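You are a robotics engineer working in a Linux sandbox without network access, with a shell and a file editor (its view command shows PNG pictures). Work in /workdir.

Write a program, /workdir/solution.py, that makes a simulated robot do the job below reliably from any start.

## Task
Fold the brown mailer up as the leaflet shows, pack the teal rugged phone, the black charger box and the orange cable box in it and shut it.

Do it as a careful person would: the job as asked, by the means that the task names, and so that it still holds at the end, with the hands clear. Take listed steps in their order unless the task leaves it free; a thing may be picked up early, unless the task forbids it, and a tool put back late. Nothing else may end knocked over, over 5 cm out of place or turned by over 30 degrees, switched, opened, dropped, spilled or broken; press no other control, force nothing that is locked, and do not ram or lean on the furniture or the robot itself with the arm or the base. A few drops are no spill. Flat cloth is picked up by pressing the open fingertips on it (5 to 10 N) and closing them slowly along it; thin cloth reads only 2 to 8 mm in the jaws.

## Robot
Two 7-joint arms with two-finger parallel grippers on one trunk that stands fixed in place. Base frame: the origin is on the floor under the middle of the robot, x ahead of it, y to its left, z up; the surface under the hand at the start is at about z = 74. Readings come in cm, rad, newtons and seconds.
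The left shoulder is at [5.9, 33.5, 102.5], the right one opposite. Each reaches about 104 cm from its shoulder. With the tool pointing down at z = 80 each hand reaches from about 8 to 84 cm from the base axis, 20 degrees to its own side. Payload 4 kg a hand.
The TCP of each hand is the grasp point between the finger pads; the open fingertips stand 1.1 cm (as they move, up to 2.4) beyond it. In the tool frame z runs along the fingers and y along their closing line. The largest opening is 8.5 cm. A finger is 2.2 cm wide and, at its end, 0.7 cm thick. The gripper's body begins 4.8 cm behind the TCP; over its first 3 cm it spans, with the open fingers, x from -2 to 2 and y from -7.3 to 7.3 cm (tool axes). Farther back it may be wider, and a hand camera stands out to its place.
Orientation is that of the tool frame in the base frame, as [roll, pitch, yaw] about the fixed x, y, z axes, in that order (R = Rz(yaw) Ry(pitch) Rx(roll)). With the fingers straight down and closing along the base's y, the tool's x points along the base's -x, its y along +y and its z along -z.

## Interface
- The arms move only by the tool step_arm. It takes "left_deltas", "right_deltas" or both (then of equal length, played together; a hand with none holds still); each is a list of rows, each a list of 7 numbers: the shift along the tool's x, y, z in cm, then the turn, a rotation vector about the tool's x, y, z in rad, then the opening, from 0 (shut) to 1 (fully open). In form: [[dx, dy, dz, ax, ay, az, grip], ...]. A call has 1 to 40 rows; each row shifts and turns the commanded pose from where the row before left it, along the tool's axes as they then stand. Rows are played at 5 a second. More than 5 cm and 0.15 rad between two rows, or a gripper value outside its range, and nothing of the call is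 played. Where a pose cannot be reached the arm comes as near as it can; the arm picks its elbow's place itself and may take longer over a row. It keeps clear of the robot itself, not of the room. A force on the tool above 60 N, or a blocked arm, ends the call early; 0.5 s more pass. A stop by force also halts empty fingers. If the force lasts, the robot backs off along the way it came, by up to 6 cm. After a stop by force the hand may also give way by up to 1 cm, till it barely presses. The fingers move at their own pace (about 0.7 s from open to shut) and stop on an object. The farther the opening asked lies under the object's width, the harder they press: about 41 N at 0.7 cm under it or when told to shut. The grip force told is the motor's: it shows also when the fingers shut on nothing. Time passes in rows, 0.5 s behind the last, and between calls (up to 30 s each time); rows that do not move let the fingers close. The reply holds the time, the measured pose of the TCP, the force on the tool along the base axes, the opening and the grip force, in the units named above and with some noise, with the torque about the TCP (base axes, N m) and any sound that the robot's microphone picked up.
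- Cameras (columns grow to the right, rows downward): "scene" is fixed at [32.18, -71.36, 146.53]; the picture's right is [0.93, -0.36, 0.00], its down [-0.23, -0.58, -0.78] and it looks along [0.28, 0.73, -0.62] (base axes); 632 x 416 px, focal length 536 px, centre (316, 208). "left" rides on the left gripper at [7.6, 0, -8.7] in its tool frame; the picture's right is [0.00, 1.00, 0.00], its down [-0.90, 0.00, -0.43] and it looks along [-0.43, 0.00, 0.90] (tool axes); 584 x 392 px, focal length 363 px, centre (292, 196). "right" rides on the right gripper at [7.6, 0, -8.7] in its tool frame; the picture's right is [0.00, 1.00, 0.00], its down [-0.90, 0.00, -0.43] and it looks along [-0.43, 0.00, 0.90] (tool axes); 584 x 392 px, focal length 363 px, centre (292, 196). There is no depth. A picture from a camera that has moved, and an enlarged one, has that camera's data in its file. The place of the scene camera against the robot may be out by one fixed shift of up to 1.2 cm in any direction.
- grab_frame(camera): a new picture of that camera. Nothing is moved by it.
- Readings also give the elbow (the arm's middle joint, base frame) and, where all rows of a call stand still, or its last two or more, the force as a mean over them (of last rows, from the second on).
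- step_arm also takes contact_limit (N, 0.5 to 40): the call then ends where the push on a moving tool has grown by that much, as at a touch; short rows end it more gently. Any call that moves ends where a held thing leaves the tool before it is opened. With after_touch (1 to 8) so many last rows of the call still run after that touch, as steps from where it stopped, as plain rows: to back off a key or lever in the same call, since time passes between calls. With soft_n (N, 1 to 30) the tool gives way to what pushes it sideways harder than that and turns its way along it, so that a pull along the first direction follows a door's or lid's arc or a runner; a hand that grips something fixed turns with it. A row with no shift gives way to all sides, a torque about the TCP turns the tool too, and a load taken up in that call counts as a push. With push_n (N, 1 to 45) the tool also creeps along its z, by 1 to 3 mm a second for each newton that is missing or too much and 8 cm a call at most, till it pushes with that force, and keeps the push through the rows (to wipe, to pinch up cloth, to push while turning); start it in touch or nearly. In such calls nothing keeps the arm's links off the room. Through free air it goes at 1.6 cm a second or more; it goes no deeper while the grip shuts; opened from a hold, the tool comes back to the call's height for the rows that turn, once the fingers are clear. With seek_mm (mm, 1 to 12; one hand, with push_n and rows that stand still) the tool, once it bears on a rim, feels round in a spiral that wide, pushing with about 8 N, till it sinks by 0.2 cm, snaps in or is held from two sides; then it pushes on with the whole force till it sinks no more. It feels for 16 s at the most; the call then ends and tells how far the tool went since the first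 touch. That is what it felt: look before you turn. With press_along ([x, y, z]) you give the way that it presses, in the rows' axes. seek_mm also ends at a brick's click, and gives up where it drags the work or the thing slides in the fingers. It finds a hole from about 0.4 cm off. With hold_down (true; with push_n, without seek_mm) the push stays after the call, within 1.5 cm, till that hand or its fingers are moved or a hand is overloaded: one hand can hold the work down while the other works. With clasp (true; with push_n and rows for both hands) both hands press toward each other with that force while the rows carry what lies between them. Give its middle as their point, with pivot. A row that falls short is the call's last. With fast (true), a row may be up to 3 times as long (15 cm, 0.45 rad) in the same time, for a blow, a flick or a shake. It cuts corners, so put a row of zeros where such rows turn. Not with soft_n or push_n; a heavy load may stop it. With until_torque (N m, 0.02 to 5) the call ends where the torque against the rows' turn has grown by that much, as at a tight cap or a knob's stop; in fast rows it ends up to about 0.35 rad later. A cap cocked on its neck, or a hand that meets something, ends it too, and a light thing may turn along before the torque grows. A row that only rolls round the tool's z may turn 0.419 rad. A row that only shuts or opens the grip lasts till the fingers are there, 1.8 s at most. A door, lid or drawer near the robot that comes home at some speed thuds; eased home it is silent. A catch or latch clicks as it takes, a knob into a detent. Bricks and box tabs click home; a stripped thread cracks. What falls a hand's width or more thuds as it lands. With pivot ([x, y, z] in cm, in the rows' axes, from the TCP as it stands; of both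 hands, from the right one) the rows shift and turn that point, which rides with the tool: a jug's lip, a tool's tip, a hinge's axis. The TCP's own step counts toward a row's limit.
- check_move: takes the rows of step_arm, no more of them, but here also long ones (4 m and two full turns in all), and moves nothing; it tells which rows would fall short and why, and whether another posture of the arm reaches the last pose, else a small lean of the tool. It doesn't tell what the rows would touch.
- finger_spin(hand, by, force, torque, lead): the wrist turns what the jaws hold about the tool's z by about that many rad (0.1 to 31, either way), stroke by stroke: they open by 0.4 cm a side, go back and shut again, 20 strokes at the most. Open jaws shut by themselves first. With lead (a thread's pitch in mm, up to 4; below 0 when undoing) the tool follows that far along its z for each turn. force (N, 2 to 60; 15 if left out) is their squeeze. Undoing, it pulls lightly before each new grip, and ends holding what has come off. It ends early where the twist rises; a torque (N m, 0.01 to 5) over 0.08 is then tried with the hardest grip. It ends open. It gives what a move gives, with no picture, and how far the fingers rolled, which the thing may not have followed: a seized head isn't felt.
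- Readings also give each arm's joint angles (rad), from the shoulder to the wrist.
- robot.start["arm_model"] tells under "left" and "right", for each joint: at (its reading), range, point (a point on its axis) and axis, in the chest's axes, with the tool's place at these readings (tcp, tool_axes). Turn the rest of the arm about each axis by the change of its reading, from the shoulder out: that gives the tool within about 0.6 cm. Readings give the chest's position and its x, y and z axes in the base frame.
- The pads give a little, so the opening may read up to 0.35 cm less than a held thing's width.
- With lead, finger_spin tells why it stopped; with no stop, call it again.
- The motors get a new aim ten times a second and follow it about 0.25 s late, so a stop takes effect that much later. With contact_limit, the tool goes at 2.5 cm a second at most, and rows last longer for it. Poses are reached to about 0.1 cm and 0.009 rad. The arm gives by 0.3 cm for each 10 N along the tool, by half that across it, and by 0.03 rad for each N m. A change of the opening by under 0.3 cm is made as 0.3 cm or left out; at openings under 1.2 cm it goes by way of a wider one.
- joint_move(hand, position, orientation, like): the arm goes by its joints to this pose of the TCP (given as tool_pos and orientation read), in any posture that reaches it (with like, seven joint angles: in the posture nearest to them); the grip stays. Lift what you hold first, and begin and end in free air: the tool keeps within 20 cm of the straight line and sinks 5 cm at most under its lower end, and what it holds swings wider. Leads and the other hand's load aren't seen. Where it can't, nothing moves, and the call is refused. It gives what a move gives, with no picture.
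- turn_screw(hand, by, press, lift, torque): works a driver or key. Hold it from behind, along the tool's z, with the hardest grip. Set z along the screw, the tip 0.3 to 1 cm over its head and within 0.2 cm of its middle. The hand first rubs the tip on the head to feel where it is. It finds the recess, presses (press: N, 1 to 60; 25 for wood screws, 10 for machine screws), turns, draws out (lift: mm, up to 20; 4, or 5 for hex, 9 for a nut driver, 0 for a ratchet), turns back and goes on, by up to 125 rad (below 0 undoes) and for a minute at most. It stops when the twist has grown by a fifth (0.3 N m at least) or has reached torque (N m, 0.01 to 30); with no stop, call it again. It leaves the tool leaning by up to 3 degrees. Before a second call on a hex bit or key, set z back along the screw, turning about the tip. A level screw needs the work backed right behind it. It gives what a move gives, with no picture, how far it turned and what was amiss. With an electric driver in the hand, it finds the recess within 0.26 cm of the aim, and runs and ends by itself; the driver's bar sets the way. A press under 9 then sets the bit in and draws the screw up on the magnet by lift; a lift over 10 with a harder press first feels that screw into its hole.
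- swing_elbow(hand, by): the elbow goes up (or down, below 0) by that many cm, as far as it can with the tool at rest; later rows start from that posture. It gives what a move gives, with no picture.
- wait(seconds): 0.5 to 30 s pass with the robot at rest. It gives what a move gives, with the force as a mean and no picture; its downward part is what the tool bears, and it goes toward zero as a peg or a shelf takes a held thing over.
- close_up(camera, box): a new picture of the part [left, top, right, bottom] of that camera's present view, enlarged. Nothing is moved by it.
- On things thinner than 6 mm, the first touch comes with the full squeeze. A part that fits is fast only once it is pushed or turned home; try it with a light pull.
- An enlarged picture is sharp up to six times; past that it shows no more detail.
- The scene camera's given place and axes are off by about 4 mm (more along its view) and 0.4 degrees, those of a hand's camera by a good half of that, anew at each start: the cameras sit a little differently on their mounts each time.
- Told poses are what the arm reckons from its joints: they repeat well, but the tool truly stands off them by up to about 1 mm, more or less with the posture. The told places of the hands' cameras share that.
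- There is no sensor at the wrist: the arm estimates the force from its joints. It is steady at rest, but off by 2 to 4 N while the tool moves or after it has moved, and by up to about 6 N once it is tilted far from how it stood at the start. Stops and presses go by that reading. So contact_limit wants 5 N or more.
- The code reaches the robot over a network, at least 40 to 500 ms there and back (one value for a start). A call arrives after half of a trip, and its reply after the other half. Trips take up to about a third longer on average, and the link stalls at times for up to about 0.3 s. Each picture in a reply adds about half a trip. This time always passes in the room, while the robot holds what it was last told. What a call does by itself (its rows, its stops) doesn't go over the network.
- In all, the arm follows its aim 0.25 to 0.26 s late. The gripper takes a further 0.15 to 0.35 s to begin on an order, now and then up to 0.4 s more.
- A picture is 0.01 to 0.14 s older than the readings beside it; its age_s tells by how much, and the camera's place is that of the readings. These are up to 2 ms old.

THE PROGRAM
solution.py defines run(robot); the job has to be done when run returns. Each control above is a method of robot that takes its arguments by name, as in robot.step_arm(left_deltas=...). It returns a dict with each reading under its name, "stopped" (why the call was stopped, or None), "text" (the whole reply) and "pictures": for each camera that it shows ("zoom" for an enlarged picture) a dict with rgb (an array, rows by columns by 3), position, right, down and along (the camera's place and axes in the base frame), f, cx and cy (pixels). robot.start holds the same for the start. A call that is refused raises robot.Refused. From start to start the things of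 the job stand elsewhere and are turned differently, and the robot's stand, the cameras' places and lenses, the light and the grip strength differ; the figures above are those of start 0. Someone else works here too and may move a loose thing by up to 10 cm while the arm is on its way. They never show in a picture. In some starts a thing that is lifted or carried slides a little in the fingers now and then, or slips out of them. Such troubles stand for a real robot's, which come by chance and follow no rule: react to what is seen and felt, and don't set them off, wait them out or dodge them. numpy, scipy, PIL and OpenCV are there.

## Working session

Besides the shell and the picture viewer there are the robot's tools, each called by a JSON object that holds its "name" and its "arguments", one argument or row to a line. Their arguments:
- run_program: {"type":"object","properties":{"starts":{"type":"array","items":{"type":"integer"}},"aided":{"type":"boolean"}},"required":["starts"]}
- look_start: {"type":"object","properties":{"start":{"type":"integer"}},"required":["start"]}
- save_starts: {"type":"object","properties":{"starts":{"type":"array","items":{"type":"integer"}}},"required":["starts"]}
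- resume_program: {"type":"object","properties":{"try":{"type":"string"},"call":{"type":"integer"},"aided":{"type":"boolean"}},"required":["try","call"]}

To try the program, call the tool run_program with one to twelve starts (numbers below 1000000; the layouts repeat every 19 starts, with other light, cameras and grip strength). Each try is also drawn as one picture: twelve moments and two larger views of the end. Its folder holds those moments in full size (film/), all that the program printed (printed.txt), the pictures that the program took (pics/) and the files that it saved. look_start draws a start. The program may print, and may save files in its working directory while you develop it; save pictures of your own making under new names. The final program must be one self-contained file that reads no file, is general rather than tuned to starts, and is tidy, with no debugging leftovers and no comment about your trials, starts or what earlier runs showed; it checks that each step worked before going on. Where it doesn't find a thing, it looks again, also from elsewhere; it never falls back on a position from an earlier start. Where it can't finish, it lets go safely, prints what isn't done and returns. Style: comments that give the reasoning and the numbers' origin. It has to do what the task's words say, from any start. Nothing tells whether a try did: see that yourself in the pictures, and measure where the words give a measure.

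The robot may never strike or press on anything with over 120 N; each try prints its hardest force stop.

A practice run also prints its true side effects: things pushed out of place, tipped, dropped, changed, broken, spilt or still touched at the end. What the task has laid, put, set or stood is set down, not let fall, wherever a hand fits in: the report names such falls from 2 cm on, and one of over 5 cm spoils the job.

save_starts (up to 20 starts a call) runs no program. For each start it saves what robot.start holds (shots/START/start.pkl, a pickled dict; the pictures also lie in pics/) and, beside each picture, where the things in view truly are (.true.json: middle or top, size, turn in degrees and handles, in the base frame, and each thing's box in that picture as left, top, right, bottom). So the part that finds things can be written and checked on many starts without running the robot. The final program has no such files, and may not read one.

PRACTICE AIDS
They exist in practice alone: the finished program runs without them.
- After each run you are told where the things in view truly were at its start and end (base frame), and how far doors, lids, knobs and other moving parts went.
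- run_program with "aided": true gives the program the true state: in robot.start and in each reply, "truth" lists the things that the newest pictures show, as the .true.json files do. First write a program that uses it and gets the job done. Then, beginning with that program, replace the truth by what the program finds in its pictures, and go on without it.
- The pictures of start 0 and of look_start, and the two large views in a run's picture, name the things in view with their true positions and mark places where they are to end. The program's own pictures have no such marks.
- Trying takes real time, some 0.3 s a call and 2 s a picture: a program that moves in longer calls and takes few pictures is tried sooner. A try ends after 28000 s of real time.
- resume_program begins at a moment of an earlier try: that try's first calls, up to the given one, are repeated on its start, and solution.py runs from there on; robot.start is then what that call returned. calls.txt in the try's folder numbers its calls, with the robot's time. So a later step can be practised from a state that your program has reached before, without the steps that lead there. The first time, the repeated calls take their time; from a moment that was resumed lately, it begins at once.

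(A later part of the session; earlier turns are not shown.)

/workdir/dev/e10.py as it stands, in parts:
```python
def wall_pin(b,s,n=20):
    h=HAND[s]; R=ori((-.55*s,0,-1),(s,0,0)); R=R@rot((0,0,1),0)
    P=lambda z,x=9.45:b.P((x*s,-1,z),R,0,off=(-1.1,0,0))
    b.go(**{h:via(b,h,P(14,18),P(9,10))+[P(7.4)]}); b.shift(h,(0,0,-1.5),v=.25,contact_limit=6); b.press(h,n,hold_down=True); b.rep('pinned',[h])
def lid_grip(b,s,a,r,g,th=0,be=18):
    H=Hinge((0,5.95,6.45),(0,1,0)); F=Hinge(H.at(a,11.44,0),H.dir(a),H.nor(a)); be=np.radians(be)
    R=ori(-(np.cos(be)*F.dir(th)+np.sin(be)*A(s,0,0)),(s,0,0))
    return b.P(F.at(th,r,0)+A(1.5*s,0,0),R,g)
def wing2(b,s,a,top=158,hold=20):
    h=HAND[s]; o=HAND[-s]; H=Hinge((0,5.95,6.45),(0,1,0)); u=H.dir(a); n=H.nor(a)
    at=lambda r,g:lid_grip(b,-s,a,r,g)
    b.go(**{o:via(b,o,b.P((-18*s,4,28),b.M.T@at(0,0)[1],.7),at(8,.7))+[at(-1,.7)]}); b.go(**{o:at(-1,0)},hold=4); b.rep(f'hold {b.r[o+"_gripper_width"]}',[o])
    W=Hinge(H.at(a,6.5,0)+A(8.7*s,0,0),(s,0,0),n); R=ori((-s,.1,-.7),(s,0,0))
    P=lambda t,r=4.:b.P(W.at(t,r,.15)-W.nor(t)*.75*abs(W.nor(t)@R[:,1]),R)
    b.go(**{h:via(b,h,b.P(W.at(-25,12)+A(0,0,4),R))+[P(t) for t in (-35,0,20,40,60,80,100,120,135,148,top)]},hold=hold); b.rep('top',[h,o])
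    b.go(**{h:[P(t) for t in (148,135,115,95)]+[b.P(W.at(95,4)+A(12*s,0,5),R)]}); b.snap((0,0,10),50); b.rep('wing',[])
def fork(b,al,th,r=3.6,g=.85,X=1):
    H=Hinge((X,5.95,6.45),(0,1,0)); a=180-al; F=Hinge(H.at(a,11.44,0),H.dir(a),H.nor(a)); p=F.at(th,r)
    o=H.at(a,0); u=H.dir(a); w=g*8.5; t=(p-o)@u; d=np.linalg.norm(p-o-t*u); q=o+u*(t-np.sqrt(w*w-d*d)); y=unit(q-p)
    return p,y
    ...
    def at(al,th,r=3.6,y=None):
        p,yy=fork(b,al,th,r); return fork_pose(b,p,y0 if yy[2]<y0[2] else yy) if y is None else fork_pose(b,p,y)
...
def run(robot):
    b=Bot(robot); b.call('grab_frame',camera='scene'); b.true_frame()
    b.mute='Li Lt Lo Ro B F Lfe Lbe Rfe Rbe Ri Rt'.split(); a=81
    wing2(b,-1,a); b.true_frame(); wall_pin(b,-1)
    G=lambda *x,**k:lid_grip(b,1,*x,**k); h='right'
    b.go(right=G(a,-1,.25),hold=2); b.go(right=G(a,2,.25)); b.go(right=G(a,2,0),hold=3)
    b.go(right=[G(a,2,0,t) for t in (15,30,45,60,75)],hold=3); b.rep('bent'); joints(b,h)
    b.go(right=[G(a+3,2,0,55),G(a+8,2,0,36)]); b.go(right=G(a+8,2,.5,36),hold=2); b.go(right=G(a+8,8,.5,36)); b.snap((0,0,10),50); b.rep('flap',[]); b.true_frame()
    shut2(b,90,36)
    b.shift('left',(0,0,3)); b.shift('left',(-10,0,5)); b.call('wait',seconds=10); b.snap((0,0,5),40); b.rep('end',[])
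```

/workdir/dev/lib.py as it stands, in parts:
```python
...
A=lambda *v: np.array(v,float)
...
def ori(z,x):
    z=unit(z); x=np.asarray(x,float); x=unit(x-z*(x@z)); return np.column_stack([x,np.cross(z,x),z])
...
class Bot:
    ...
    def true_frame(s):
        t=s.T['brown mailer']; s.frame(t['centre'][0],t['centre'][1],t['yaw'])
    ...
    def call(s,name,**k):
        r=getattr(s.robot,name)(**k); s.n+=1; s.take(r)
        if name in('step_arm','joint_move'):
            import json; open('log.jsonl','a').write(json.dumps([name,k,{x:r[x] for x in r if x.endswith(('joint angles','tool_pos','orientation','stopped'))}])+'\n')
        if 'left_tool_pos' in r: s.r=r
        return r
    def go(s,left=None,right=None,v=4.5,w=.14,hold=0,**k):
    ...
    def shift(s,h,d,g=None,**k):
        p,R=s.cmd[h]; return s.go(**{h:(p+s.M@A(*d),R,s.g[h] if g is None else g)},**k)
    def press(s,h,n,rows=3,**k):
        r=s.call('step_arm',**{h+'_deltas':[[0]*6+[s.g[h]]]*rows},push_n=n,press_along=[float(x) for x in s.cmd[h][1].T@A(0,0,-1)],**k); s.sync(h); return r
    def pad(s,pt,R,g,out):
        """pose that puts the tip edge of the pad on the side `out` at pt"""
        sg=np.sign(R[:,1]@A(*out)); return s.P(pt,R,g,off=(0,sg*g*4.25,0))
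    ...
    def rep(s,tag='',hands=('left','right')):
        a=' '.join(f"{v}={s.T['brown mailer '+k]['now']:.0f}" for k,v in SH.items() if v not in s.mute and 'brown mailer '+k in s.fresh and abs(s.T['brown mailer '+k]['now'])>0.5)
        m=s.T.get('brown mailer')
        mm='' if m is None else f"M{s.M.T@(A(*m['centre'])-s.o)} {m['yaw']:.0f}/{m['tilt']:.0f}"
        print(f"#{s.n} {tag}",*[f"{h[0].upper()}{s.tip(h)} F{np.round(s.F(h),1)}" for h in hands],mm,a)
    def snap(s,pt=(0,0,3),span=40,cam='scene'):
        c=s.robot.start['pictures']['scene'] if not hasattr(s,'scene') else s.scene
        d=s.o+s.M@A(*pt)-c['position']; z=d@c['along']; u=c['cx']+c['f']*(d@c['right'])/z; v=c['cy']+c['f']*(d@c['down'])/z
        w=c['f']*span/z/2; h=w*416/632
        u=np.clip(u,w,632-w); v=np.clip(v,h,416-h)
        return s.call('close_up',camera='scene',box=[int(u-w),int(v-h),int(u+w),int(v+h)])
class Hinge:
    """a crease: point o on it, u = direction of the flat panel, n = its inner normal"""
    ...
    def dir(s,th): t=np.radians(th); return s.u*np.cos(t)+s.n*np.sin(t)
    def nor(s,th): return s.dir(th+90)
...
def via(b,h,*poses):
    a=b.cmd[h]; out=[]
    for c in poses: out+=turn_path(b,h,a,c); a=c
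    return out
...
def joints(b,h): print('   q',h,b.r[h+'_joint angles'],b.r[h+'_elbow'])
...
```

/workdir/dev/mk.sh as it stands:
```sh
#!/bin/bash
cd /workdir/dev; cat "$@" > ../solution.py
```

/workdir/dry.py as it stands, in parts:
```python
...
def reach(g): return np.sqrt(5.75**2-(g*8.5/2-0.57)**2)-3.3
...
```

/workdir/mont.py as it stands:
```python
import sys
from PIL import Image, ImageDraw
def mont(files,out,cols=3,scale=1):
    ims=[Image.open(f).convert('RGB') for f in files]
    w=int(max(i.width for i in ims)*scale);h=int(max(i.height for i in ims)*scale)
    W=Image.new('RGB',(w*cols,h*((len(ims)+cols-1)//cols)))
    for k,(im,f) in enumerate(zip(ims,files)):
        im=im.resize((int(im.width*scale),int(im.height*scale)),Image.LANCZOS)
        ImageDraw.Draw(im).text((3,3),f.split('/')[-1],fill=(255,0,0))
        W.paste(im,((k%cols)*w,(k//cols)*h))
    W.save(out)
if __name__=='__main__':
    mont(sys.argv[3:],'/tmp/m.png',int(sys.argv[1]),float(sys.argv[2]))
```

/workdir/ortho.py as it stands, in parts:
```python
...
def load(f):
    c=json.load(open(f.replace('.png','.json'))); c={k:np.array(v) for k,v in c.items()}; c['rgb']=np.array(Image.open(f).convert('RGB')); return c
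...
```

View /tmp/m.png

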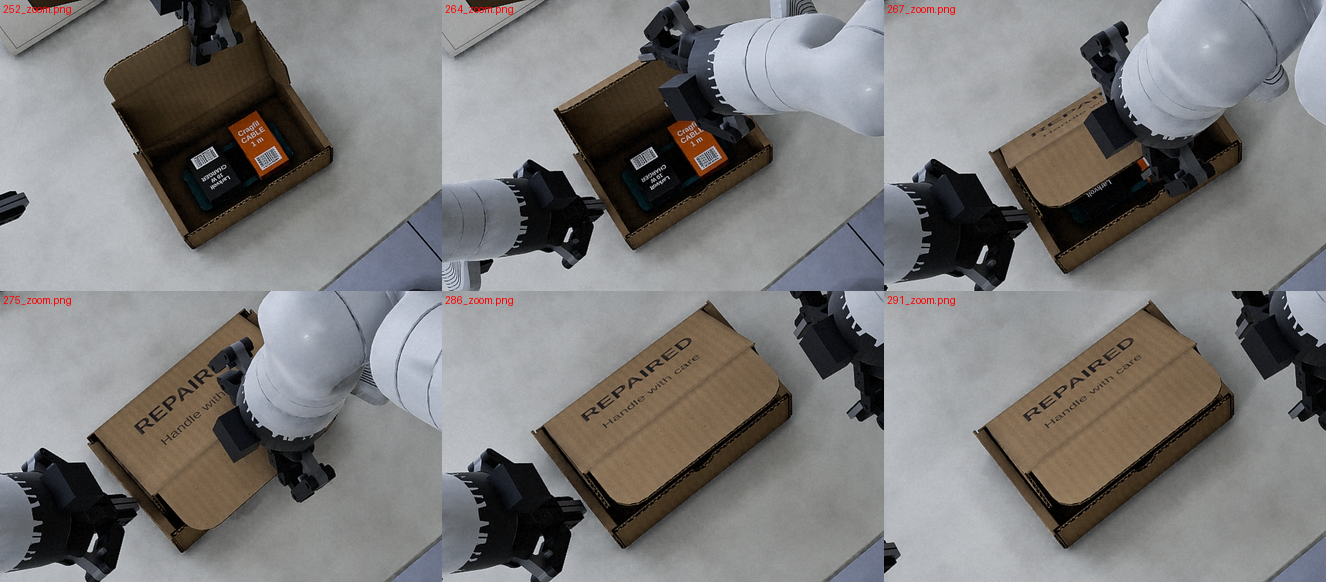

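```bash
cd /workdir && python3 - <<'E'
s=open('dev/e10.py').read()
s=s[:s.index('def fork(b')]
s+='''
def shut3(b,a0=98,X=-1.5,r=3.6):
    h='right'; H=Hinge((X,5.95,6.45),(0,1,0))
    def pt(al,th,r=r): a=180-al; return Hinge(H.at(a,11.44,0),H.dir(a),H.nor(a)).at(th,r)
    def Rt(t): return ori((-.2,np.tan(np.radians(t)),-1),(1,0,0))
    def F(p,t,g): return b.pad(p,Rt(t),g,(0,-1,0))
    def fork(al,th,g,gap=0):
        p=pt(al,th); a=180-al; o=H.at(a,0,.15+gap); u=H.dir(a); w=g*8.5+.7; t=(p-o)@u; d=np.linalg.norm(p-o-t*u); y=o+u*(t-np.sqrt(w*w-d*d))-p
        return F(p,np.degrees(np.arctan2(y[2],y[1])),g)
    back=lambda al:pt(al,0)+A(0,.75*min(1,al/20),0)
    b.go(right=via(b,h,F(back(a0)+A(3,3,7),0,0),F(back(a0)+A(0,2,0),0,0)))
    b.go(right=[F(back(a),0,0) for a in (90,80,70,60,50,40,30,20,12)],v=2.5); b.rep('12',[h])
    g=.85
    b.go(right=[F(back(12),0,g),F(pt(1.5,3),8,g)],v=1,hold=2); b.rep('flat',[h])
    b.go(right=[fork(a,t,g,.8) for a,t in ((1,20),(2,35),(3,48),(5,60))],v=.7); b.rep('5 60',[h])
    for a,t,gap in ((10,70,.6),(20,85,.4),(30,100,.2),(31,110,0),(25,109,0),(20,107,0)):
        b.go(right=fork(a,t,g,gap),v=.7); b.rep(f'{a} {t}',[h])
    b.snap((0,0,8),40)
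    p,R,_=b.cmd[h]+(0,); y=R[:,1]*np.sign(R[:,1]@b.M[:,1])
    b.go(right=(p-y*.64+R[:,2]*(reach(g)-reach(1)),R,1),hold=2); b.rep('opened',[h])
    Q=lambda al,rr:b.pad(H.at(180-al,rr),b.M.T@R,1,(0,1,0))
    for a,rr in ((15,4.8),(8,5.6),(3,6.5),(0,7)):
        b.go(right=Q(a,rr),v=.5); b.rep(f'{a} {b.r.get("heard")}',[h])
    b.shift(h,(0,0,1),v=.3); b.rep('rel',[h]); b.shift(h,(0,0,4),v=1); b.rep('rel',[h])
    b.go(right=[F(A(0,-4,12),0,0)]); b.shift(h,(0,0,-7),v=.5,contact_limit=10); b.rep('press',[h]); b.press(h,15,rows=35); b.rep(f'held {b.r.get("heard")}',[h])
    b.shift(h,(0,0,3),v=.4); b.rep('rel',[h]); b.shift(h,(12,0,8)); b.snap((0,0,5),40); b.rep('',[])
def run(robot):
    b=Bot(robot); b.call('grab_frame',camera='scene'); b.true_frame()
    b.mute='Li Lt Lo Ro B F Lfe Lbe Rfe Rbe Ri Rt'.split(); a=81
    wing2(b,-1,a); b.true_frame(); wall_pin(b,-1,35); b.mute+=['Lw','Rw']
    G=lambda *x,**k:lid_grip(b,1,*x,**k); h='right'
    b.go(right=G(a,-1,.3),hold=2); b.go(right=G(a,8,.3)); b.true_frame()
    shut3(b)
    b.shift('left',(0,0,3)); b.shift('left',(-10,0,5)); b.call('wait',seconds=10); b.snap((0,0,5),40); b.rep('end',[])
'''
open('dev/e11.py','w').write(s)
E
dev/mk.sh lib.py kin.py steps.py e11.py && python3 dry.py 48 0 -90 park; python3 dry.py 43.5 8 -96 park;  python3 dry.py 42 0 -90 park
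```

```text
time 87 calls 35
time 87 calls 35
time 87 calls 35call 14 t=41 ['shut3', 'run', '<module>']: ['right j7 0.00']
call 15 t=42 ['shut3', 'run', '<module>']: ['right j7 0.05']
call 14 t=41 ['shut3', 'run', '<module>']: ['right j7 0.00']
call 15 t=42 ['shut3', 'run', '<module>']: ['right j7 0.02']
```

{"name": "resume_program", "arguments": {
  "try": "029_start16",
  "call": 195,
  "aided": true
}}

```text
start 16: the program ran to its end; ended at 597 s after 41 calls; force stops 0; side effects: none; picture: runs/033_start16/film.png
truly, at the start (base frame, cm): brown mailer middle [41.4, 8.6, 74.1], turned -98.0 degrees; teal rugged phone middle [56.2, 34.4, 74.8], turned -107.0 degrees; brown mailer inside top [41.8, 8.5, 74.3], turned -98.0 degrees; black charger box middle [65.7, -16.9, 75.3], turned -84.0 degrees; orange cable box middle [37.8, -25.9, 74.9], turned 179.0 degrees; brown mailer left back ear middle [51.9, 19.4, 74.1], turned to 0.0 degrees (shut 90.0, open 0.0); brown mailer left wall top middle [43.6, 24.9, 74.1], turned to 0.0 degrees (shut 90.0, open 0.0); brown mailer left outer wall middle [43.1, 21.4, 74.1], turned to -0.0 degrees (shut 90.0, open 0.0); brown mailer left inner wall middle [44.1, 28.3, 74.1], turned to 0.0 degrees (shut 90.0, open 0.0); brown mailer left lid wing middle [60.7, 17.1, 74.1], turned to 0.0 degrees (shut 90.0, open 0.0); brown mailer back wall middle [50.4, 7.4, 74.1], turned to -0.0 degrees (shut 90.0, open 0.0); brown mailer left front ear middle [34.2, 21.8, 74.1], turned to -0.0 degrees (shut 90.0, open 0.0); brown mailer right back ear middle [48.7, -4.6, 74.1], turned to -0.0 degrees (shut 90.0, open 0.0); brown mailer right inner wall middle [38.8, -11.2, 74.1], turned to 0.0 degrees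 (shut 90.0, open 0.0); brown mailer right lid wing middle [57.8, -4.8, 74.1], turned to 0.0 degrees (shut 90.0, open 0.0); brown mailer right wall top middle [39.2, -7.8, 74.1], turned to 0.0 degrees (shut 90.0, open 0.0)
truly, at the end (base frame, cm): brown mailer middle [43.8, 8.4, 74.1], turned -96.0 degrees; teal rugged phone middle [43.4, 8.6, 75.1], turned -6.0 degrees; orange cable box middle [43.5, 5.2, 76.8], turned -96.0 degrees; brown mailer right lid wing middle [42.6, -0.3, 81.7], turned to 88.2 degrees (shut 90.0, open 0.0); brown mailer tuck flap middle [37.5, 9.1, 87.8], turned to 12.7 degrees (shut 90.0, open 0.0); brown mailer right wall top middle [42.8, -1.0, 80.4], turned to 92.2 degrees (shut 90.0, open 0.0); brown mailer left lid wing middle [44.4, 17.1, 81.7], turned to 89.3 degrees (shut 90.0, open 0.0); brown mailer left wall top middle [44.8, 17.9, 80.5], turned to 90.1 degrees (shut 90.0, open 0.0); brown mailer left outer wall middle [44.8, 18.2, 77.3], turned to 89.6 degrees (shut 90.0, open 0.0); brown mailer lid middle [44.8, 8.3, 83.6], turned to 55.3 degrees (shut 90.0, open 0.0); brown mailer left inner wall middle [44.8, 17.5, 77.3], turned to 89.2 degrees (shut 90.0, open 0.0); brown mailer right outer wall middle [42.8, -1.4, 77.3], turned to 89.6 degrees (shut 90.0, open 0.0); brown mailer right inner wall middle [42.9, -0.7, 77.3], turned to 87.2 degrees (shut 90.0, open 0.0); brown mailer front wall middle [38.0, 9.0, 77.3], turned to 90.4 degrees (shut 90.0, open 0.0); brown mailer back wall middle [49.6, 7.8, 77.3], turned to 90.9 degrees (shut 90.0, open 0.0); blue narrow plug middle [43.2, 50.3, 74.4], turned -90.0 degrees
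truly, parts that move: brown mailer left back ear turns from 90 (shut) to 0 (open) degrees: 0 at the start, 0 to 0 on the way, 0 at the end; brown mailer left wall top turns from 90 (shut) to 0 (open) degrees: 0 at the start, 0 to 90.5 on the way, 90.1 at the end; brown mailer left outer wall turns from 90 (shut) to 0 (open) degrees: -0 at the start, -0 to 90.4 on the way, 89.6 at the end; brown mailer left inner wall turns from 90 (shut) to 0 (open) degrees: 0 at the start, 0 to 89.2 on the way, 89.2 at the end; brown mailer left lid wing turns from 90 (shut) to 0 (open) degrees: 0 at the start, 0 to 154 on the way, 89.3 at the end; brown mailer back wall turns from 90 (shut) to 0 (open) degrees: -0 at the start, -0 to 91.2 on the way, 90.9 at the end; brown mailer left front ear turns from 90 (shut) to 0 (open) degrees: -0 at the start, -0 to -0 on the way, -0 at the end; brown mailer right back ear turns from 90 (shut) to 0 (open) degrees: -0 at the start, -0 to -0 on the way, -0 at the end
#4 hold 0.32 R[ 1.45  7.42 16.78] F[-3.7  1.6  2.2] M[0.09 0.11 0.2 ] -96/0 lid=-9 Lw=72 Rw=87
#6 top L[-5.34  4.62 13.1 ] F[-0.6 -6.4  0.3] R[ 1.68  7.51 16.83] F[-1.1  2.9  2.8] M[0.39 0.14 0.1 ] -96/0 lid=-8 Lw=154 Rw=87
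#8 wing M[0.29 0.13 0.2 ] -96/0 lid=-8 tuck=-1 Lw=89 Rw=87
#11 pinned L[-10.54  -1.13   6.03] F[-1.3 -7.  32. ] M[ 0.11 -0.09  0.2 ] -96/0 lid=-8 tuck=-1 Lw=89 Rw=87
#15 12 R[-1.21 -8.45  9.72] F[-1.1  0.9  1. ] M[-0.01  0.1   0.1 ] -96/0 lid=76 tuck=4
#16 flat R[-1.23 -5.73  7.44] F[-0.9  1.2  1.1] M[-0.01  0.1   0.1 ] -96/0 lid=87 tuck=3
#17 5 60 R[-1.28 -5.18  6.29] F[-1.  -8.3  2.5] M[-0.01  0.1   0.1 ] -96/0 lid=87 tuck=40
#18 10 70 R[-1.27 -4.5   6.7 ] F[-2.7 -5.2  1.5] M[-0.01  0.1   0.1 ] -96/0 lid=88 tuck=34
#19 20 85 R[-1.2  -3.15  7.94] F[-1.2 -1.3  0.9] M[-0.02  0.2   0.1 ] -96/0 lid=86 tuck=19
#20 30 100 R[-1.25 -1.9   8.91] F[-2.3 -1.2  0.8] M[-0.02  0.2   0.1 ] -96/0 lid=78 tuck=18
#21 31 110 R[-1.23 -1.39  8.69] F[-0.2 -0.5  0.1] M[-0.02  0.2   0.1 ] -96/0 lid=78 tuck=18
#22 25 109 R[-1.24 -1.55  7.92] F[-2.3 -1.7  1.3] M[-0.02  0.2   0.1 ] -96/0 lid=84 tuck=18
#23 20 107 R[-1.3  -1.69  7.39] F[0.2 0.5 2.6] M[-0.02  0.2   0.1 ] -96/0 lid=88 tuck=17
#25 opened R[-1.23 -2.43  7.19] F[0.2 0.6 1.1] M[-0.02  0.2   0.1 ] -96/0 lid=87 tuck=18
#26 15 None R[-1.29 -2.99  7.37] F[-1.   1.2  0.8] M[-0.02  0.2   0.1 ] -96/0 lid=86 tuck=18
#27 8 None R[-1.3  -4.01  6.86] F[0.1 1.3 0.7] M[-0.02  0.2   0.1 ] -96/0 lid=87 tuck=18
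#28 3 None R[-1.27 -4.95  6.41] F[-1.1  0.8 -0.3] M[-0.02  0.2   0.1 ] -96/0 lid=87 tuck=18
#29 0 None R[-1.28 -5.41  6.26] F[-1.2  3.4  2.3] M[-0.02  0.2   0.1 ] -96/0 lid=88 tuck=18
#30 rel R[-1.22 -5.49  7.07] F[0.4 1.2 0.2] M[-0.02  0.2   0.1 ] -96/0 lid=84 tuck=18
#31 rel R[-1.26 -5.47 11.11] F[-1.8  1.  -1. ] M[0.08 0.21 0.1 ] -96/0 lid=70 tuck=18
#33 press R[ 0.29 -4.22  6.88] F[0.5 2.2 1.7] M[0.08 0.21 0.1 ] -96/0 lid=88 tuck=12
#34 held None R[ 0.22 -4.2   6.82] F[ 2.7 -0.9 13.8] M[0.08 0.21 0.1 ] -96/0 lid=88 tuck=12
#35 rel R[ 0.24 -4.19  9.02] F[-1.5  2.2  0.3] M[0.08 0.21 0.1 ] -96/0 lid=76 tuck=12
#37  M[0.08 0.21 0.1 ] -96/0 lid=55 tuck=13
#41 end M[0.08 0.21 0.1 ] -96/0 lid=55 tuck=13
```

```bash
cd /workdir && python3 - <<'E'
s=open('dev/e11.py').read()
a=s.index("    back=lambda al:"); c=s.index("    b.snap((0,0,8),40)\n    p,R,_")
s=s[:a]+'''    g=.85; t0=36
    th=lambda al:t0+9*(a0-al)/(a0-32)
    back=lambda al:pt(al,th(al))+A(0,.75*np.clip((al-th(al)+5)/20,0,1),0)
    b.go(right=via(b,h,F(back(a0)+A(1,2,5),0,g),F(back(a0)+A(0,1.5,0),0,g)))
    b.go(right=[F(back(a),0,g) for a in (95,90,80,70,60,50,40,32)],v=2.5); b.rep('32',[h])
    for a,t in ((32,60),(32,75),(32,90),(32,100)):
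        b.go(right=F(pt(a,t),0,g),v=.7); b.rep(f'{a} {t}',[h])
    for a,t,gap in ((31,112,.2),(25,111,0),(20,108,0)):
        b.go(right=fork(a,t,g,gap),v=.7); b.rep(f'{a} {t}',[h])
'''+s[c:]
s=s.replace("""    b.go(right=G(a,-1,.3),hold=2); b.go(right=G(a,8,.3)); b.true_frame()
    shut3(b)""","""    b.go(right=G(a,-1,.25),hold=2); b.go(right=G(a,2,.25)); b.go(right=G(a,2,0),hold=3)
    b.go(right=[G(a-t/9,2,0,t) for t in (15,30,45,60,75)],hold=3); b.rep('bent'); joints(b,h)
    b.go(right=[G(a-4,2,0,55),G(a-1,2,0,36)]); b.go(right=G(a-1,2,.4,36),hold=2); b.go(right=G(a-1,8,.4,36)); b.snap((0,0,10),50); b.rep('flap',[]); b.true_frame()
    shut3(b,102)""")
open('dev/e12.py','w').write(s)
E
dev/mk.sh lib.py kin.py steps.py e12.py && python3 dry.py 48 0 -90 park; python3 dry.py 43.5 8 -96 park;  python3 dry.py 42 0 -90 park
```

```text
time 92 calls 39
time 92 calls 39
time 92 calls 39call 13 t=37 ['run', '<module>']: ['jump 0.7']
call 12 t=35 ['run', '<module>']: ['right j7 0.00']
call 13 t=37 ['run', '<module>']: ['right j7 0.01']
call 12 t=35 ['run', '<module>']: ['jump 0.6', 'right j4 0.09']
call 13 t=37 ['run', '<module>']: ['jump 0.9']
```

{"name": "resume_program", "arguments": {
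  "try": "029_start16",
  "call": 195,
  "aided": true
}}

```text
start 16: the program ran to its end; ended at 607 s after 46 calls; force stops 0; side effects: none; picture: runs/034_start16/film.png
truly, at the start (base frame, cm): brown mailer middle [41.4, 8.6, 74.1], turned -98.0 degrees; teal rugged phone middle [56.2, 34.4, 74.8], turned -107.0 degrees; brown mailer inside top [41.8, 8.5, 74.3], turned -98.0 degrees; black charger box middle [65.7, -16.9, 75.3], turned -84.0 degrees; orange cable box middle [37.8, -25.9, 74.9], turned 179.0 degrees; brown mailer left back ear middle [51.9, 19.4, 74.1], turned to 0.0 degrees (shut 90.0, open 0.0); brown mailer left wall top middle [43.6, 24.9, 74.1], turned to 0.0 degrees (shut 90.0, open 0.0); brown mailer left outer wall middle [43.1, 21.4, 74.1], turned to -0.0 degrees (shut 90.0, open 0.0); brown mailer left inner wall middle [44.1, 28.3, 74.1], turned to 0.0 degrees (shut 90.0, open 0.0); brown mailer left lid wing middle [60.7, 17.1, 74.1], turned to 0.0 degrees (shut 90.0, open 0.0); brown mailer back wall middle [50.4, 7.4, 74.1], turned to -0.0 degrees (shut 90.0, open 0.0); brown mailer left front ear middle [34.2, 21.8, 74.1], turned to -0.0 degrees (shut 90.0, open 0.0); brown mailer right back ear middle [48.7, -4.6, 74.1], turned to -0.0 degrees (shut 90.0, open 0.0); brown mailer right inner wall middle [38.8, -11.2, 74.1], turned to 0.0 degrees (shut 90.0, open 0.0); brown mailer right lid wing middle [57.8, -4.8, 74.1], turned to 0.0 degrees (shut 90.0, open 0.0); brown mailer right wall top middle [39.2, -7.8, 74.1], turned to 0.0 degrees (shut 90.0, open 0.0)
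truly, at the end (base frame, cm): brown mailer middle [43.8, 8.4, 74.1], turned -96.0 degrees; brown mailer right wall top middle [42.8, -1.0, 80.4], turned to 92.2 degrees (shut 90.0, open 0.0); brown mailer left wall top middle [44.8, 17.9, 80.5], turned to 90.1 degrees (shut 90.0, open 0.0); brown mailer right lid wing middle [43.0, -0.3, 77.9], turned to 89.0 degrees (shut 90.0, open 0.0); brown mailer right outer wall middle [42.7, -1.4, 77.3], turned to 89.6 degrees (shut 90.0, open 0.0); brown mailer right inner wall middle [42.8, -0.7, 77.3], turned to 87.1 degrees (shut 90.0, open 0.0); brown mailer left outer wall middle [44.8, 18.2, 77.3], turned to 89.6 degrees (shut 90.0, open 0.0); brown mailer left lid wing middle [44.8, 17.1, 77.9], turned to 89.6 degrees (shut 90.0, open 0.0); brown mailer left inner wall middle [44.8, 17.5, 77.4], turned to 89.3 degrees (shut 90.0, open 0.0); brown mailer lid middle [43.9, 8.4, 80.2], turned to 91.5 degrees (shut 90.0, open 0.0); brown mailer front wall middle [37.9, 9.1, 77.3], turned to 89.3 degrees (shut 90.0, open 0.0); brown mailer tuck flap middle [38.2, 9.0, 77.2], turned to 88.1 degrees (shut 90.0, open 0.0); brown mailer back wall middle [49.6, 7.8, 77.3], turned to 90.8 degrees (shut 90.0, open 0.0); blue narrow plug middle [43.2, 50.3, 74.4], turned -90.0 degrees; blue usb cable middle [35.1, 52.5, 74.2]; blue wide plug middle [43.2, 54.7, 74.4], turned -90.0 degrees
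truly, parts that move: brown mailer left back ear turns from 90 (shut) to 0 (open) degrees: 0 at the start, 0 to 0 on the way, 0 at the end; brown mailer left wall top turns from 90 (shut) to 0 (open) degrees: 0 at the start, 0 to 90.5 on the way, 90.1 at the end; brown mailer left outer wall turns from 90 (shut) to 0 (open) degrees: -0 at the start, -0 to 90.4 on the way, 89.6 at the end; brown mailer left inner wall turns from 90 (shut) to 0 (open) degrees: 0 at the start, 0 to 89.3 on the way, 89.3 at the end; brown mailer left lid wing turns from 90 (shut) to 0 (open) degrees: 0 at the start, 0 to 154.1 on the way, 89.6 at the end; brown mailer back wall turns from 90 (shut) to 0 (open) degrees: -0 at the start, -0 to 91.2 on the way, 90.8 at the end; brown mailer left front ear turns from 90 (shut) to 0 (open) degrees: -0 at the start, -0 to -0 on the way, -0 at the end; brown mailer right back ear turns from 90 (shut) to 0 (open) degrees: -0 at the start, -0 to -0 on the way, -0 at the end
#4 hold 0.32 R[ 1.49  7.44 16.8 ] F[-2.8  2.1  2.5] M[0.09 0.11 0.1 ] -96/0 lid=-9 tuck=1 Lw=72 Rw=87
#6 top L[-5.33  4.6  13.13] F[-0.2 -6.5 -0.4] R[ 1.62  7.5  16.78] F[-2.6  2.1  2. ] M[0.19 0.12 0.2 ] -96/0 lid=-9 Lw=154 Rw=87
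#8 wing M[0.3  0.03 0.1 ] -96/0 lid=-9 Lw=90 Rw=87
#11 pinned L[-10.39  -1.12   6.07] F[-1.8 -7.7 32.8] M[0.09 0.11 0.1 ] -96/0 lid=-8 Lw=90 Rw=87
#15 bent L[-10.47  -1.02   6.01] F[-2.7 -7.4 33.8] R[ 1.62  7.42 18.7 ] F[ 1.8 -2.7  2.3] M[0.09 0.11 0.2 ] -96/0 lid=-12 tuck=72
   q right [1.676, 0.707, 0.871, 2.159, -0.661, -0.353, -1.936] [3.91, -5.29, 134.09]
#19 flap M[0.09 0.11 0.1 ] -96/0 lid=-8 tuck=36
#21 32 R[-1.28 -3.87 11.85] F[-2.8 -0.2  1.4] M[0.  0.  0.1] -96/0 lid=57 tuck=46
#22 32 60 R[-1.27 -3.61 10.97] F[-2.7 -2.5  3. ] M[0.  0.  0.1] -96/0 lid=57 tuck=59
#23 32 75 R[-1.28 -3.18 10.2 ] F[-0.9 -3.2  3. ] M[0.  0.  0.1] -96/0 lid=57 tuck=70
#24 32 90 R[-1.25 -2.5   9.58] F[-1.  -2.3  3.7] M[-0.01  0.1   0.1 ] -96/0 lid=58 tuck=84
#25 32 100 R[-1.26 -1.93  9.3 ] F[-2.3 -2.4 -0.2] M[-0.01  0.1   0.1 ] -96/0 lid=58 tuck=94
#26 31 112 R[-1.32 -1.12  9.03] F[-1.6 -2.5  6.2] M[-0.01  0.1   0.1 ] -96/0 lid=58 tuck=106
#27 25 111 R[-1.31 -1.16  8.32] F[-1.1 -0.5  7.3] M[-0.01  0.1   0.1 ] -96/0 lid=63 tuck=110
#28 20 108 R[-1.3  -1.46  7.63] F[-1.7  0.5  7.3] M[-0.01  0.1   0.1 ] -96/0 lid=68 tuck=109
#30 opened R[-1.29 -2.07  7.37] F[-1.8  1.1  2.5] M[-0.01  0.1   0.1 ] -96/0 lid=70 tuck=103
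#31 15 None R[-1.23 -2.71  7.49] F[-2.2  2.1  2.7] M[-0.01  0.1   0.1 ] -96/0 lid=70 tuck=103
#32 8 None R[-1.21 -3.41  7.03] F[-0.   4.1  3.7] M[-0.01  0.1   0.1 ] -96/0 lid=77 tuck=100
#33 3 None R[-1.23 -4.88  6.46] F[0.5 2.8 1.9] M[-0.01  0.1   0.1 ] -96/0 lid=85 tuck=94
#34 0 None R[-1.27 -5.33  6.17] F[-1.5  2.1  3.7] M[-0.01  0.1   0.1 ] -96/0 lid=88 tuck=92
#35 rel R[-1.3  -5.43  7.02] F[-0.8  1.9  0.1] M[-0.01  0.1   0.1 ] -96/0 lid=88 tuck=92
#36 rel R[-1.25 -5.47 11.1 ] F[-1.5  0.5 -0.3] M[-0.01  0.1   0.1 ] -96/0 lid=88 tuck=92
#38 press R[ 0.29 -4.12  6.3 ] F[-1.6 -0.4  1.3] M[0.09 0.11 0.1 ] -96/0 lid=92 tuck=88
#39 held None R[ 0.27 -4.11  6.25] F[ 2.1 -2.7 14.9] M[0.09 0.11 0.1 ] -96/0 lid=92 tuck=88
#40 rel R[ 0.28 -4.14  8.37] F[-0.3  0.4 -0.8] M[0.09 0.11 0.1 ] -96/0 lid=92 tuck=88
#42  M[0.09 0.11 0.1 ] -96/0 lid=92 tuck=88
#46 end M[0.09 0.11 0.1 ] -96/0 lid=92 tuck=88
```

```bash
cd /workdir
python3 mont.py 2 0.8 $(ls runs/034_start16/pics/*zoom.png | tail -4)
```

```text
(no output)
```

View /tmp/m.png

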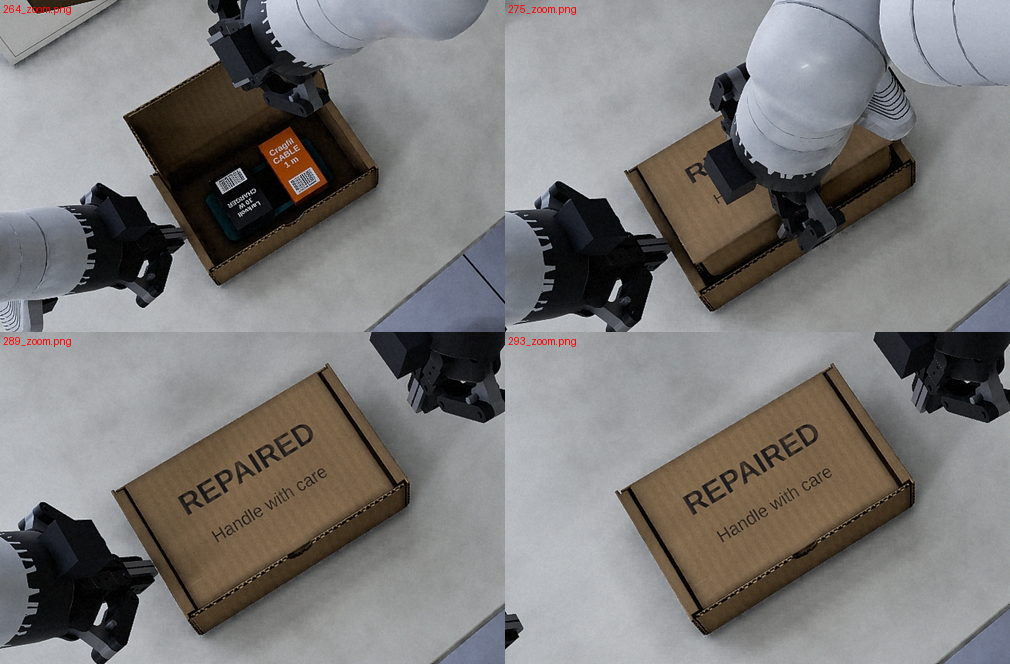

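```bash
cd /workdir && cat ortho.py; python3 - <<'E'
import json,glob,pickle,numpy as np
for s in range(19):
    T={}
    for f in glob.glob(f'shots/{s}/pics/*.true.json'):
        d=json.load(open(f)); d=d if isinstance(d,list) else d.get('things',d)
        for t in d: T[t['name']]=t
    st=pickle.load(open(f'shots/{s}/start.pkl','rb'))
    o=f'{s:2d} '
    for n in('brown mailer','teal rugged phone','black charger box','orange cable box'):
        t=T.get(n); o+=' | '+('-'*14 if t is None else '%3.0f %3.0f %4.0f'%(t['centre'][0],t['centre'][1],t['yaw']))
    print(o,' cam',np.round(st['pictures']['scene']['position']),round(st['pictures']['scene']['f']),round(st['pictures']['left']['f']),np.round(st['chest position'],1),T['brown mailer']['centre'][2],[ (n[:14],t['centre'],t.get('yaw')) for n,t in T.items() if 'leaflet' in n][:1])
print(T['brown mailer'])
E
python3 mont.py 4 0.55 $(for s in $(seq 0 18); do ls shots/$s/pics/*scene.png; done)
```

```text
import json,numpy as np,cv2,sys
from PIL import Image
def load(f):
    c=json.load(open(f.replace('.png','.json'))); c={k:np.array(v) for k,v in c.items()}; c['rgb']=np.array(Image.open(f).convert('RGB')); return c
def proj(c,P):
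    d=P-c['position']; z=d@c['along']
    return c['cx']+c['f']*(d@c['right'])/z, c['cy']+c['f']*(d@c['down'])/z
def ortho(c,o,yaw,xr,yr,s,z=74.3):
    xs=np.arange(xr[0],xr[1],1/s); ys=np.arange(yr[1],yr[0],-1/s)
    X,Y=np.meshgrid(xs,ys); a=np.radians(yaw)
    P=np.stack([o[0]+X*np.cos(a)-Y*np.sin(a),o[1]+X*np.sin(a)+Y*np.cos(a),X*0+z],-1)
    u,v=proj(c,P)
    return cv2.remap(c['rgb'],(u-.5).astype('f4'),(v-.5).astype('f4'),cv2.INTER_CUBIC)
def grid(im,xr,yr,s):
    im=im.copy()
    for x in range(int(np.ceil(xr[0])),int(xr[1])+1):
        u=int((x-xr[0])*s); cv2.line(im,(u,0),(u,8),(255,0,0),1)
        if x%2==0: cv2.putText(im,str(x),(u-6,20),0,.35,(255,0,0))
        for y in range(int(np.ceil(yr[0])),int(yr[1])+1):
            v=int((yr[1]-y)*s); cv2.circle(im,(u,v),1 if (x%5 or y%5) else 2,(255,0,0),-1)
    for y in range(int(np.ceil(yr[0])),int(yr[1])+1):
        v=int((yr[1]-y)*s)
        if y%2==0: cv2.putText(im,str(y),(2,v+4),0,.35,(255,0,0))
    return im
if __name__=='__main__':
    L=[]
    for n,xr,yr in (('026',(-25,-3),(-14,14)),('028',(-16,16),(8,32))):
        c=load(f'runs/003_start0/pics/{n}_right.png')
        im=grid(ortho(c,(48.4,2.3),-109.1,xr,yr,32),xr,yr,32); L.append(im)
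    h=max(i.shape[0] for i in L)
    Image.fromarray(np.hstack([np.pad(i,((0,h-i.shape[0]),(0,0),(0,0))) for i in L])).save('/tmp/m.png')
 0  |  48   2 -109 |  78  25  133 |  59 -28  136 |  77 -35  169  cam [ 32. -71. 147.] 536 363 [  0.   -0.  102.5] 74.1 []
 1  |  49  -6 -114 |  69  33  -16 |  60 -36    8 |  70 -32  138  cam [ 33.  69. 143.] 443 363 [  0.    0.  102.5] 74.1 []
 2  |  36  -2  -93 |  73  35    6 |  39 -37  -51 |  57 -27   56  cam [ -4. -71. 189.] 572 363 [  0.   -0.  102.5] 74.1 [('mailer leaflet', [83.1, 0.7, 87.3], -87.0)]
 3  |  32  -7  -76 |  49  30 -115 |  27 -35  -48 |  48 -31  109  cam [ 26.  52. 156.] 508 363 [ -0.   -0.  102.5] 74.1 []
 4  |  49  -2 -118 |  64  31 -146 |  50 -25  -96 |  62 -44 -169  cam [ 14.  77. 178.] 572 363 [ -0.   -0.  102.5] 74.1 []
 5  |  57  -4  -19 |  71  39   -7 |  43 -29 -146 |  69 -31  180  cam [  8. 101. 153.] 572 363 [  0.   -0.  102.5] 74.1 []
 6  |  33 -10  -89 |  55  18 -168 |  47 -48  167 |  59 -35  147  cam [ 21. -74. 152.] 445 363 [  0.   -0.  102.5] 74.1 [('powerbank leaf', [72.4, -70.0, 87.3], -90.0)]
 7  |  43  -8  -71 |  41  29  176 |  45 -40 -149 |  69 -40  149  cam [ -5. -61. 197.] 572 363 [ -0.   -0.  102.5] 74.1 []
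 8  |  40   2  -84 |  67  31  102 |  60 -20   25 |  56 -30  -41  cam [ 15.  89. 166.] 572 363 [ -0.    0.  102.5] 74.1 []
 9  |  47 -11  -92 |  56  20  109 |  48 -40 -133 |  65 -35  -19  cam [  6. -52. 147.] 572 363 [  0.    0.  102.5] 74.1 []
10  |  52  14  150 |  66  36   46 |  70 -16 -175 |  44 -23 -140  cam [ 36. -51. 155.] 533 363 [  0.   -0.  102.5] 74.1 []
11  |  42  -6 -112 |  58  24  -68 |  45 -42   58 |  59 -33  110  cam [ 13.  53. 140.] 572 363 [ -0.   -0.  102.5] 74.1 []
12  |  60  -0  133 |  58  34  -49 |  41 -30   83 |  66 -31  -25  cam [ 39. -67. 141.] 430 363 [ -0.   -0.  102.5] 74.1 []
13  |  37   4  -59 |  51  36 -143 |  37 -24 -104 |  48 -26  -37  cam [ 16.   7. 174.] 491 363 [  0.    0.  102.5] 74.1 [('mailer leaflet', [78.1, -8.1, 87.3], -91.0)]
14  |  49 -16  -87 |  64  30  -93 |  36 -43   18 |  62 -43   86  cam [ 32. -82. 133.] 420 363 [ -0.    0.  102.5] 74.1 []
15  |  50 -10  -80 |  72  22   55 |  64 -30    8 |  42 -35   26  cam [ 17.  97. 153.] 572 363 [ -0.   -0.  102.5] 74.1 []
16  |  41   9  -98 |  56  34 -107 |  66 -17  -84 |  38 -26  179  cam [ 13.  18. 172.] 482 363 [ -0.    0.  102.5] 74.1 []
17  |  42  -6  -86 |  56  18   27 |  63 -25  176 |  50 -38   96  cam [ 13. -71. 130.] 518 363 [  0.    0.  102.5] 74.1 []
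18  |  35   2  -77 |  60  32  148 |  62 -15    9 |  42 -26  -85  cam [ 16.  73. 136.] 572 363 [  0.    0.  102.5] 74.1 []
{'name': 'brown mailer', 'centre': [35.4, 1.9, 74.1], 'size': [19.6, 11.8, 0.3], 'yaw': -77.0, 'tilt': 0, 'foot_top_z': [74.0, 74.3], 'box': [45, 0, 88, 12]}
```

View /tmp/m.png

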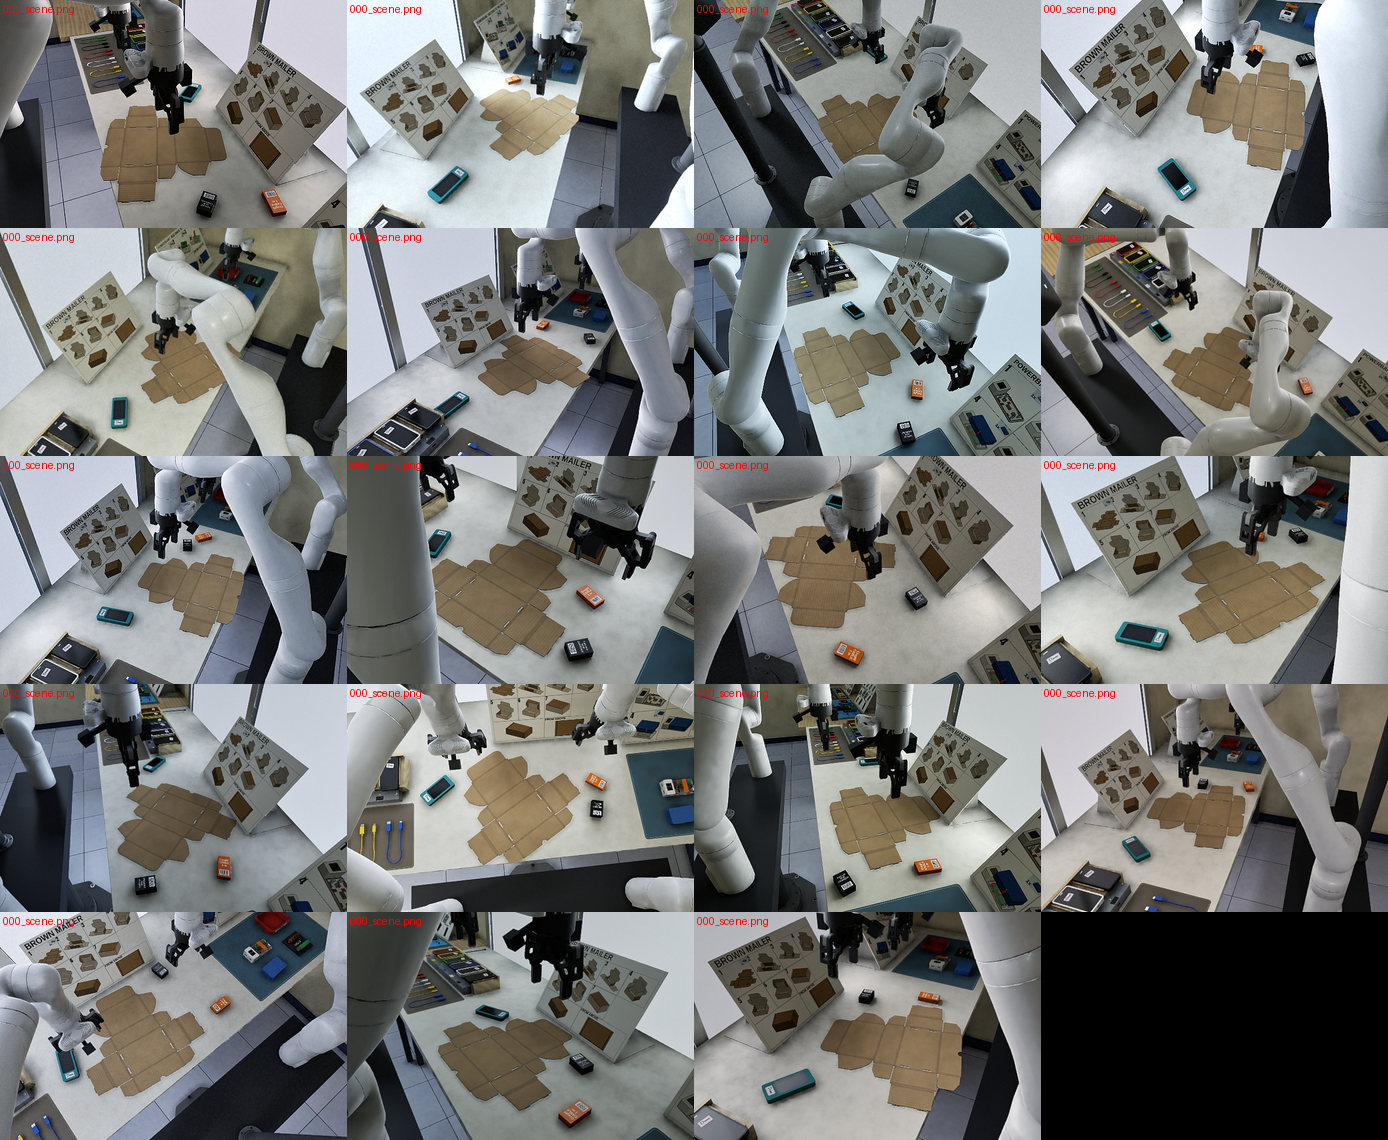

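```bash
cd /workdir && python3 - <<'E'
import json,glob,collections
S=collections.defaultdict(collections.Counter)
for s in range(19):
    T={}
    for f in glob.glob(f'shots/{s}/pics/*.true.json'):
        d=json.load(open(f)); d=d if isinstance(d,list) else d.get('things',d)
        for t in d: T[t['name']]=t
    for n,t in T.items(): S[n][str(t.get('size'))]+=1
    if s==0: print([t for n,t in T.items() if 'inside' in n or 'goal' in n or 'orange' in n])
for n in S:
    if 'mailer' not in n or 'inside' in n or 'leaf' in n: print(n,dict(S[n]))
E
ls runs/00[2-4]*/pics | head -60
```

```text
[{'name': 'brown mailer inside', 'top': [48.8, 2.2, 74.3], 'size': [15.2, 9.1], 'yaw': -109.0}, {'name': 'orange cable box', 'centre': [76.9, -34.6, 74.9], 'size': [4.0, 7.5, 1.8], 'yaw': 169.0, 'tilt': 0, 'foot_top_z': [74.0, 75.8]}]
teal rugged phone {'[5.8, 12.8, 1.6]': 19}
brown mailer inside {'[15.2, 9.1]': 19}
black charger box {'[4.2, 6.2, 2.6]': 19}
orange cable box {'[4.0, 7.5, 1.8]': 19}
powerbank {'[12.8, 6.0, 3.0]': 3}
powerbank lid {'[9.4, 6.0, 2.4]': 1}
cell clamp {'[1.6, 5.2, 2.4]': 2}
green cell {'[6.5, 1.8, 1.8]': 2}
mailer leaflet {'[42.0, 19.3, 26.5]': 2}
powerbank leaflet {'[42.0, 19.3, 26.5]': 1}
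blue narrow plug {'[1.2, 0.8, 3.8]': 1}
black cased phone {'[6.6, 13.2, 1.4]': 1}
runs/002_start0/pics:
000_left.json
000_left.png
000_right.json
000_right.png
000_scene.json
000_scene.png
003_zoom.json
003_zoom.png
004_zoom.json
004_zoom.png
005_zoom.json
005_zoom.png
006_zoom.json
006_zoom.png
007_zoom.json
007_zoom.png
008_zoom.json
008_zoom.png
009_zoom.json
009_zoom.png
012_right.json
012_right.png
013_scene.json
013_scene.png

runs/003_start0/pics:
000_left.json
000_left.png
000_right.json
000_right.png
000_scene.json
000_scene.png
003_right.json
003_right.png
004_zoom.json
004_zoom.png
005_zoom.json
005_zoom.png
006_zoom.json
006_zoom.png
007_zoom.json
007_zoom.png
008_zoom.json
008_zoom.png
009_zoom.json
009_zoom.png
012_right.json
012_right.png
014_right.json
014_right.png
017_right.json
017_right.png
019_right.json
019_right.png
021_right.json
021_right.png
024_right.json
024_right.png
026_right.json
```

```bash
cd /workdir && python3 mont.py 3 0.75 runs/002_start0/pics/00[3-9]_zoom.png runs/003_start0/pics/003_right.png runs/003_start0/pics/012_right.png
```

```text
(no output)
```

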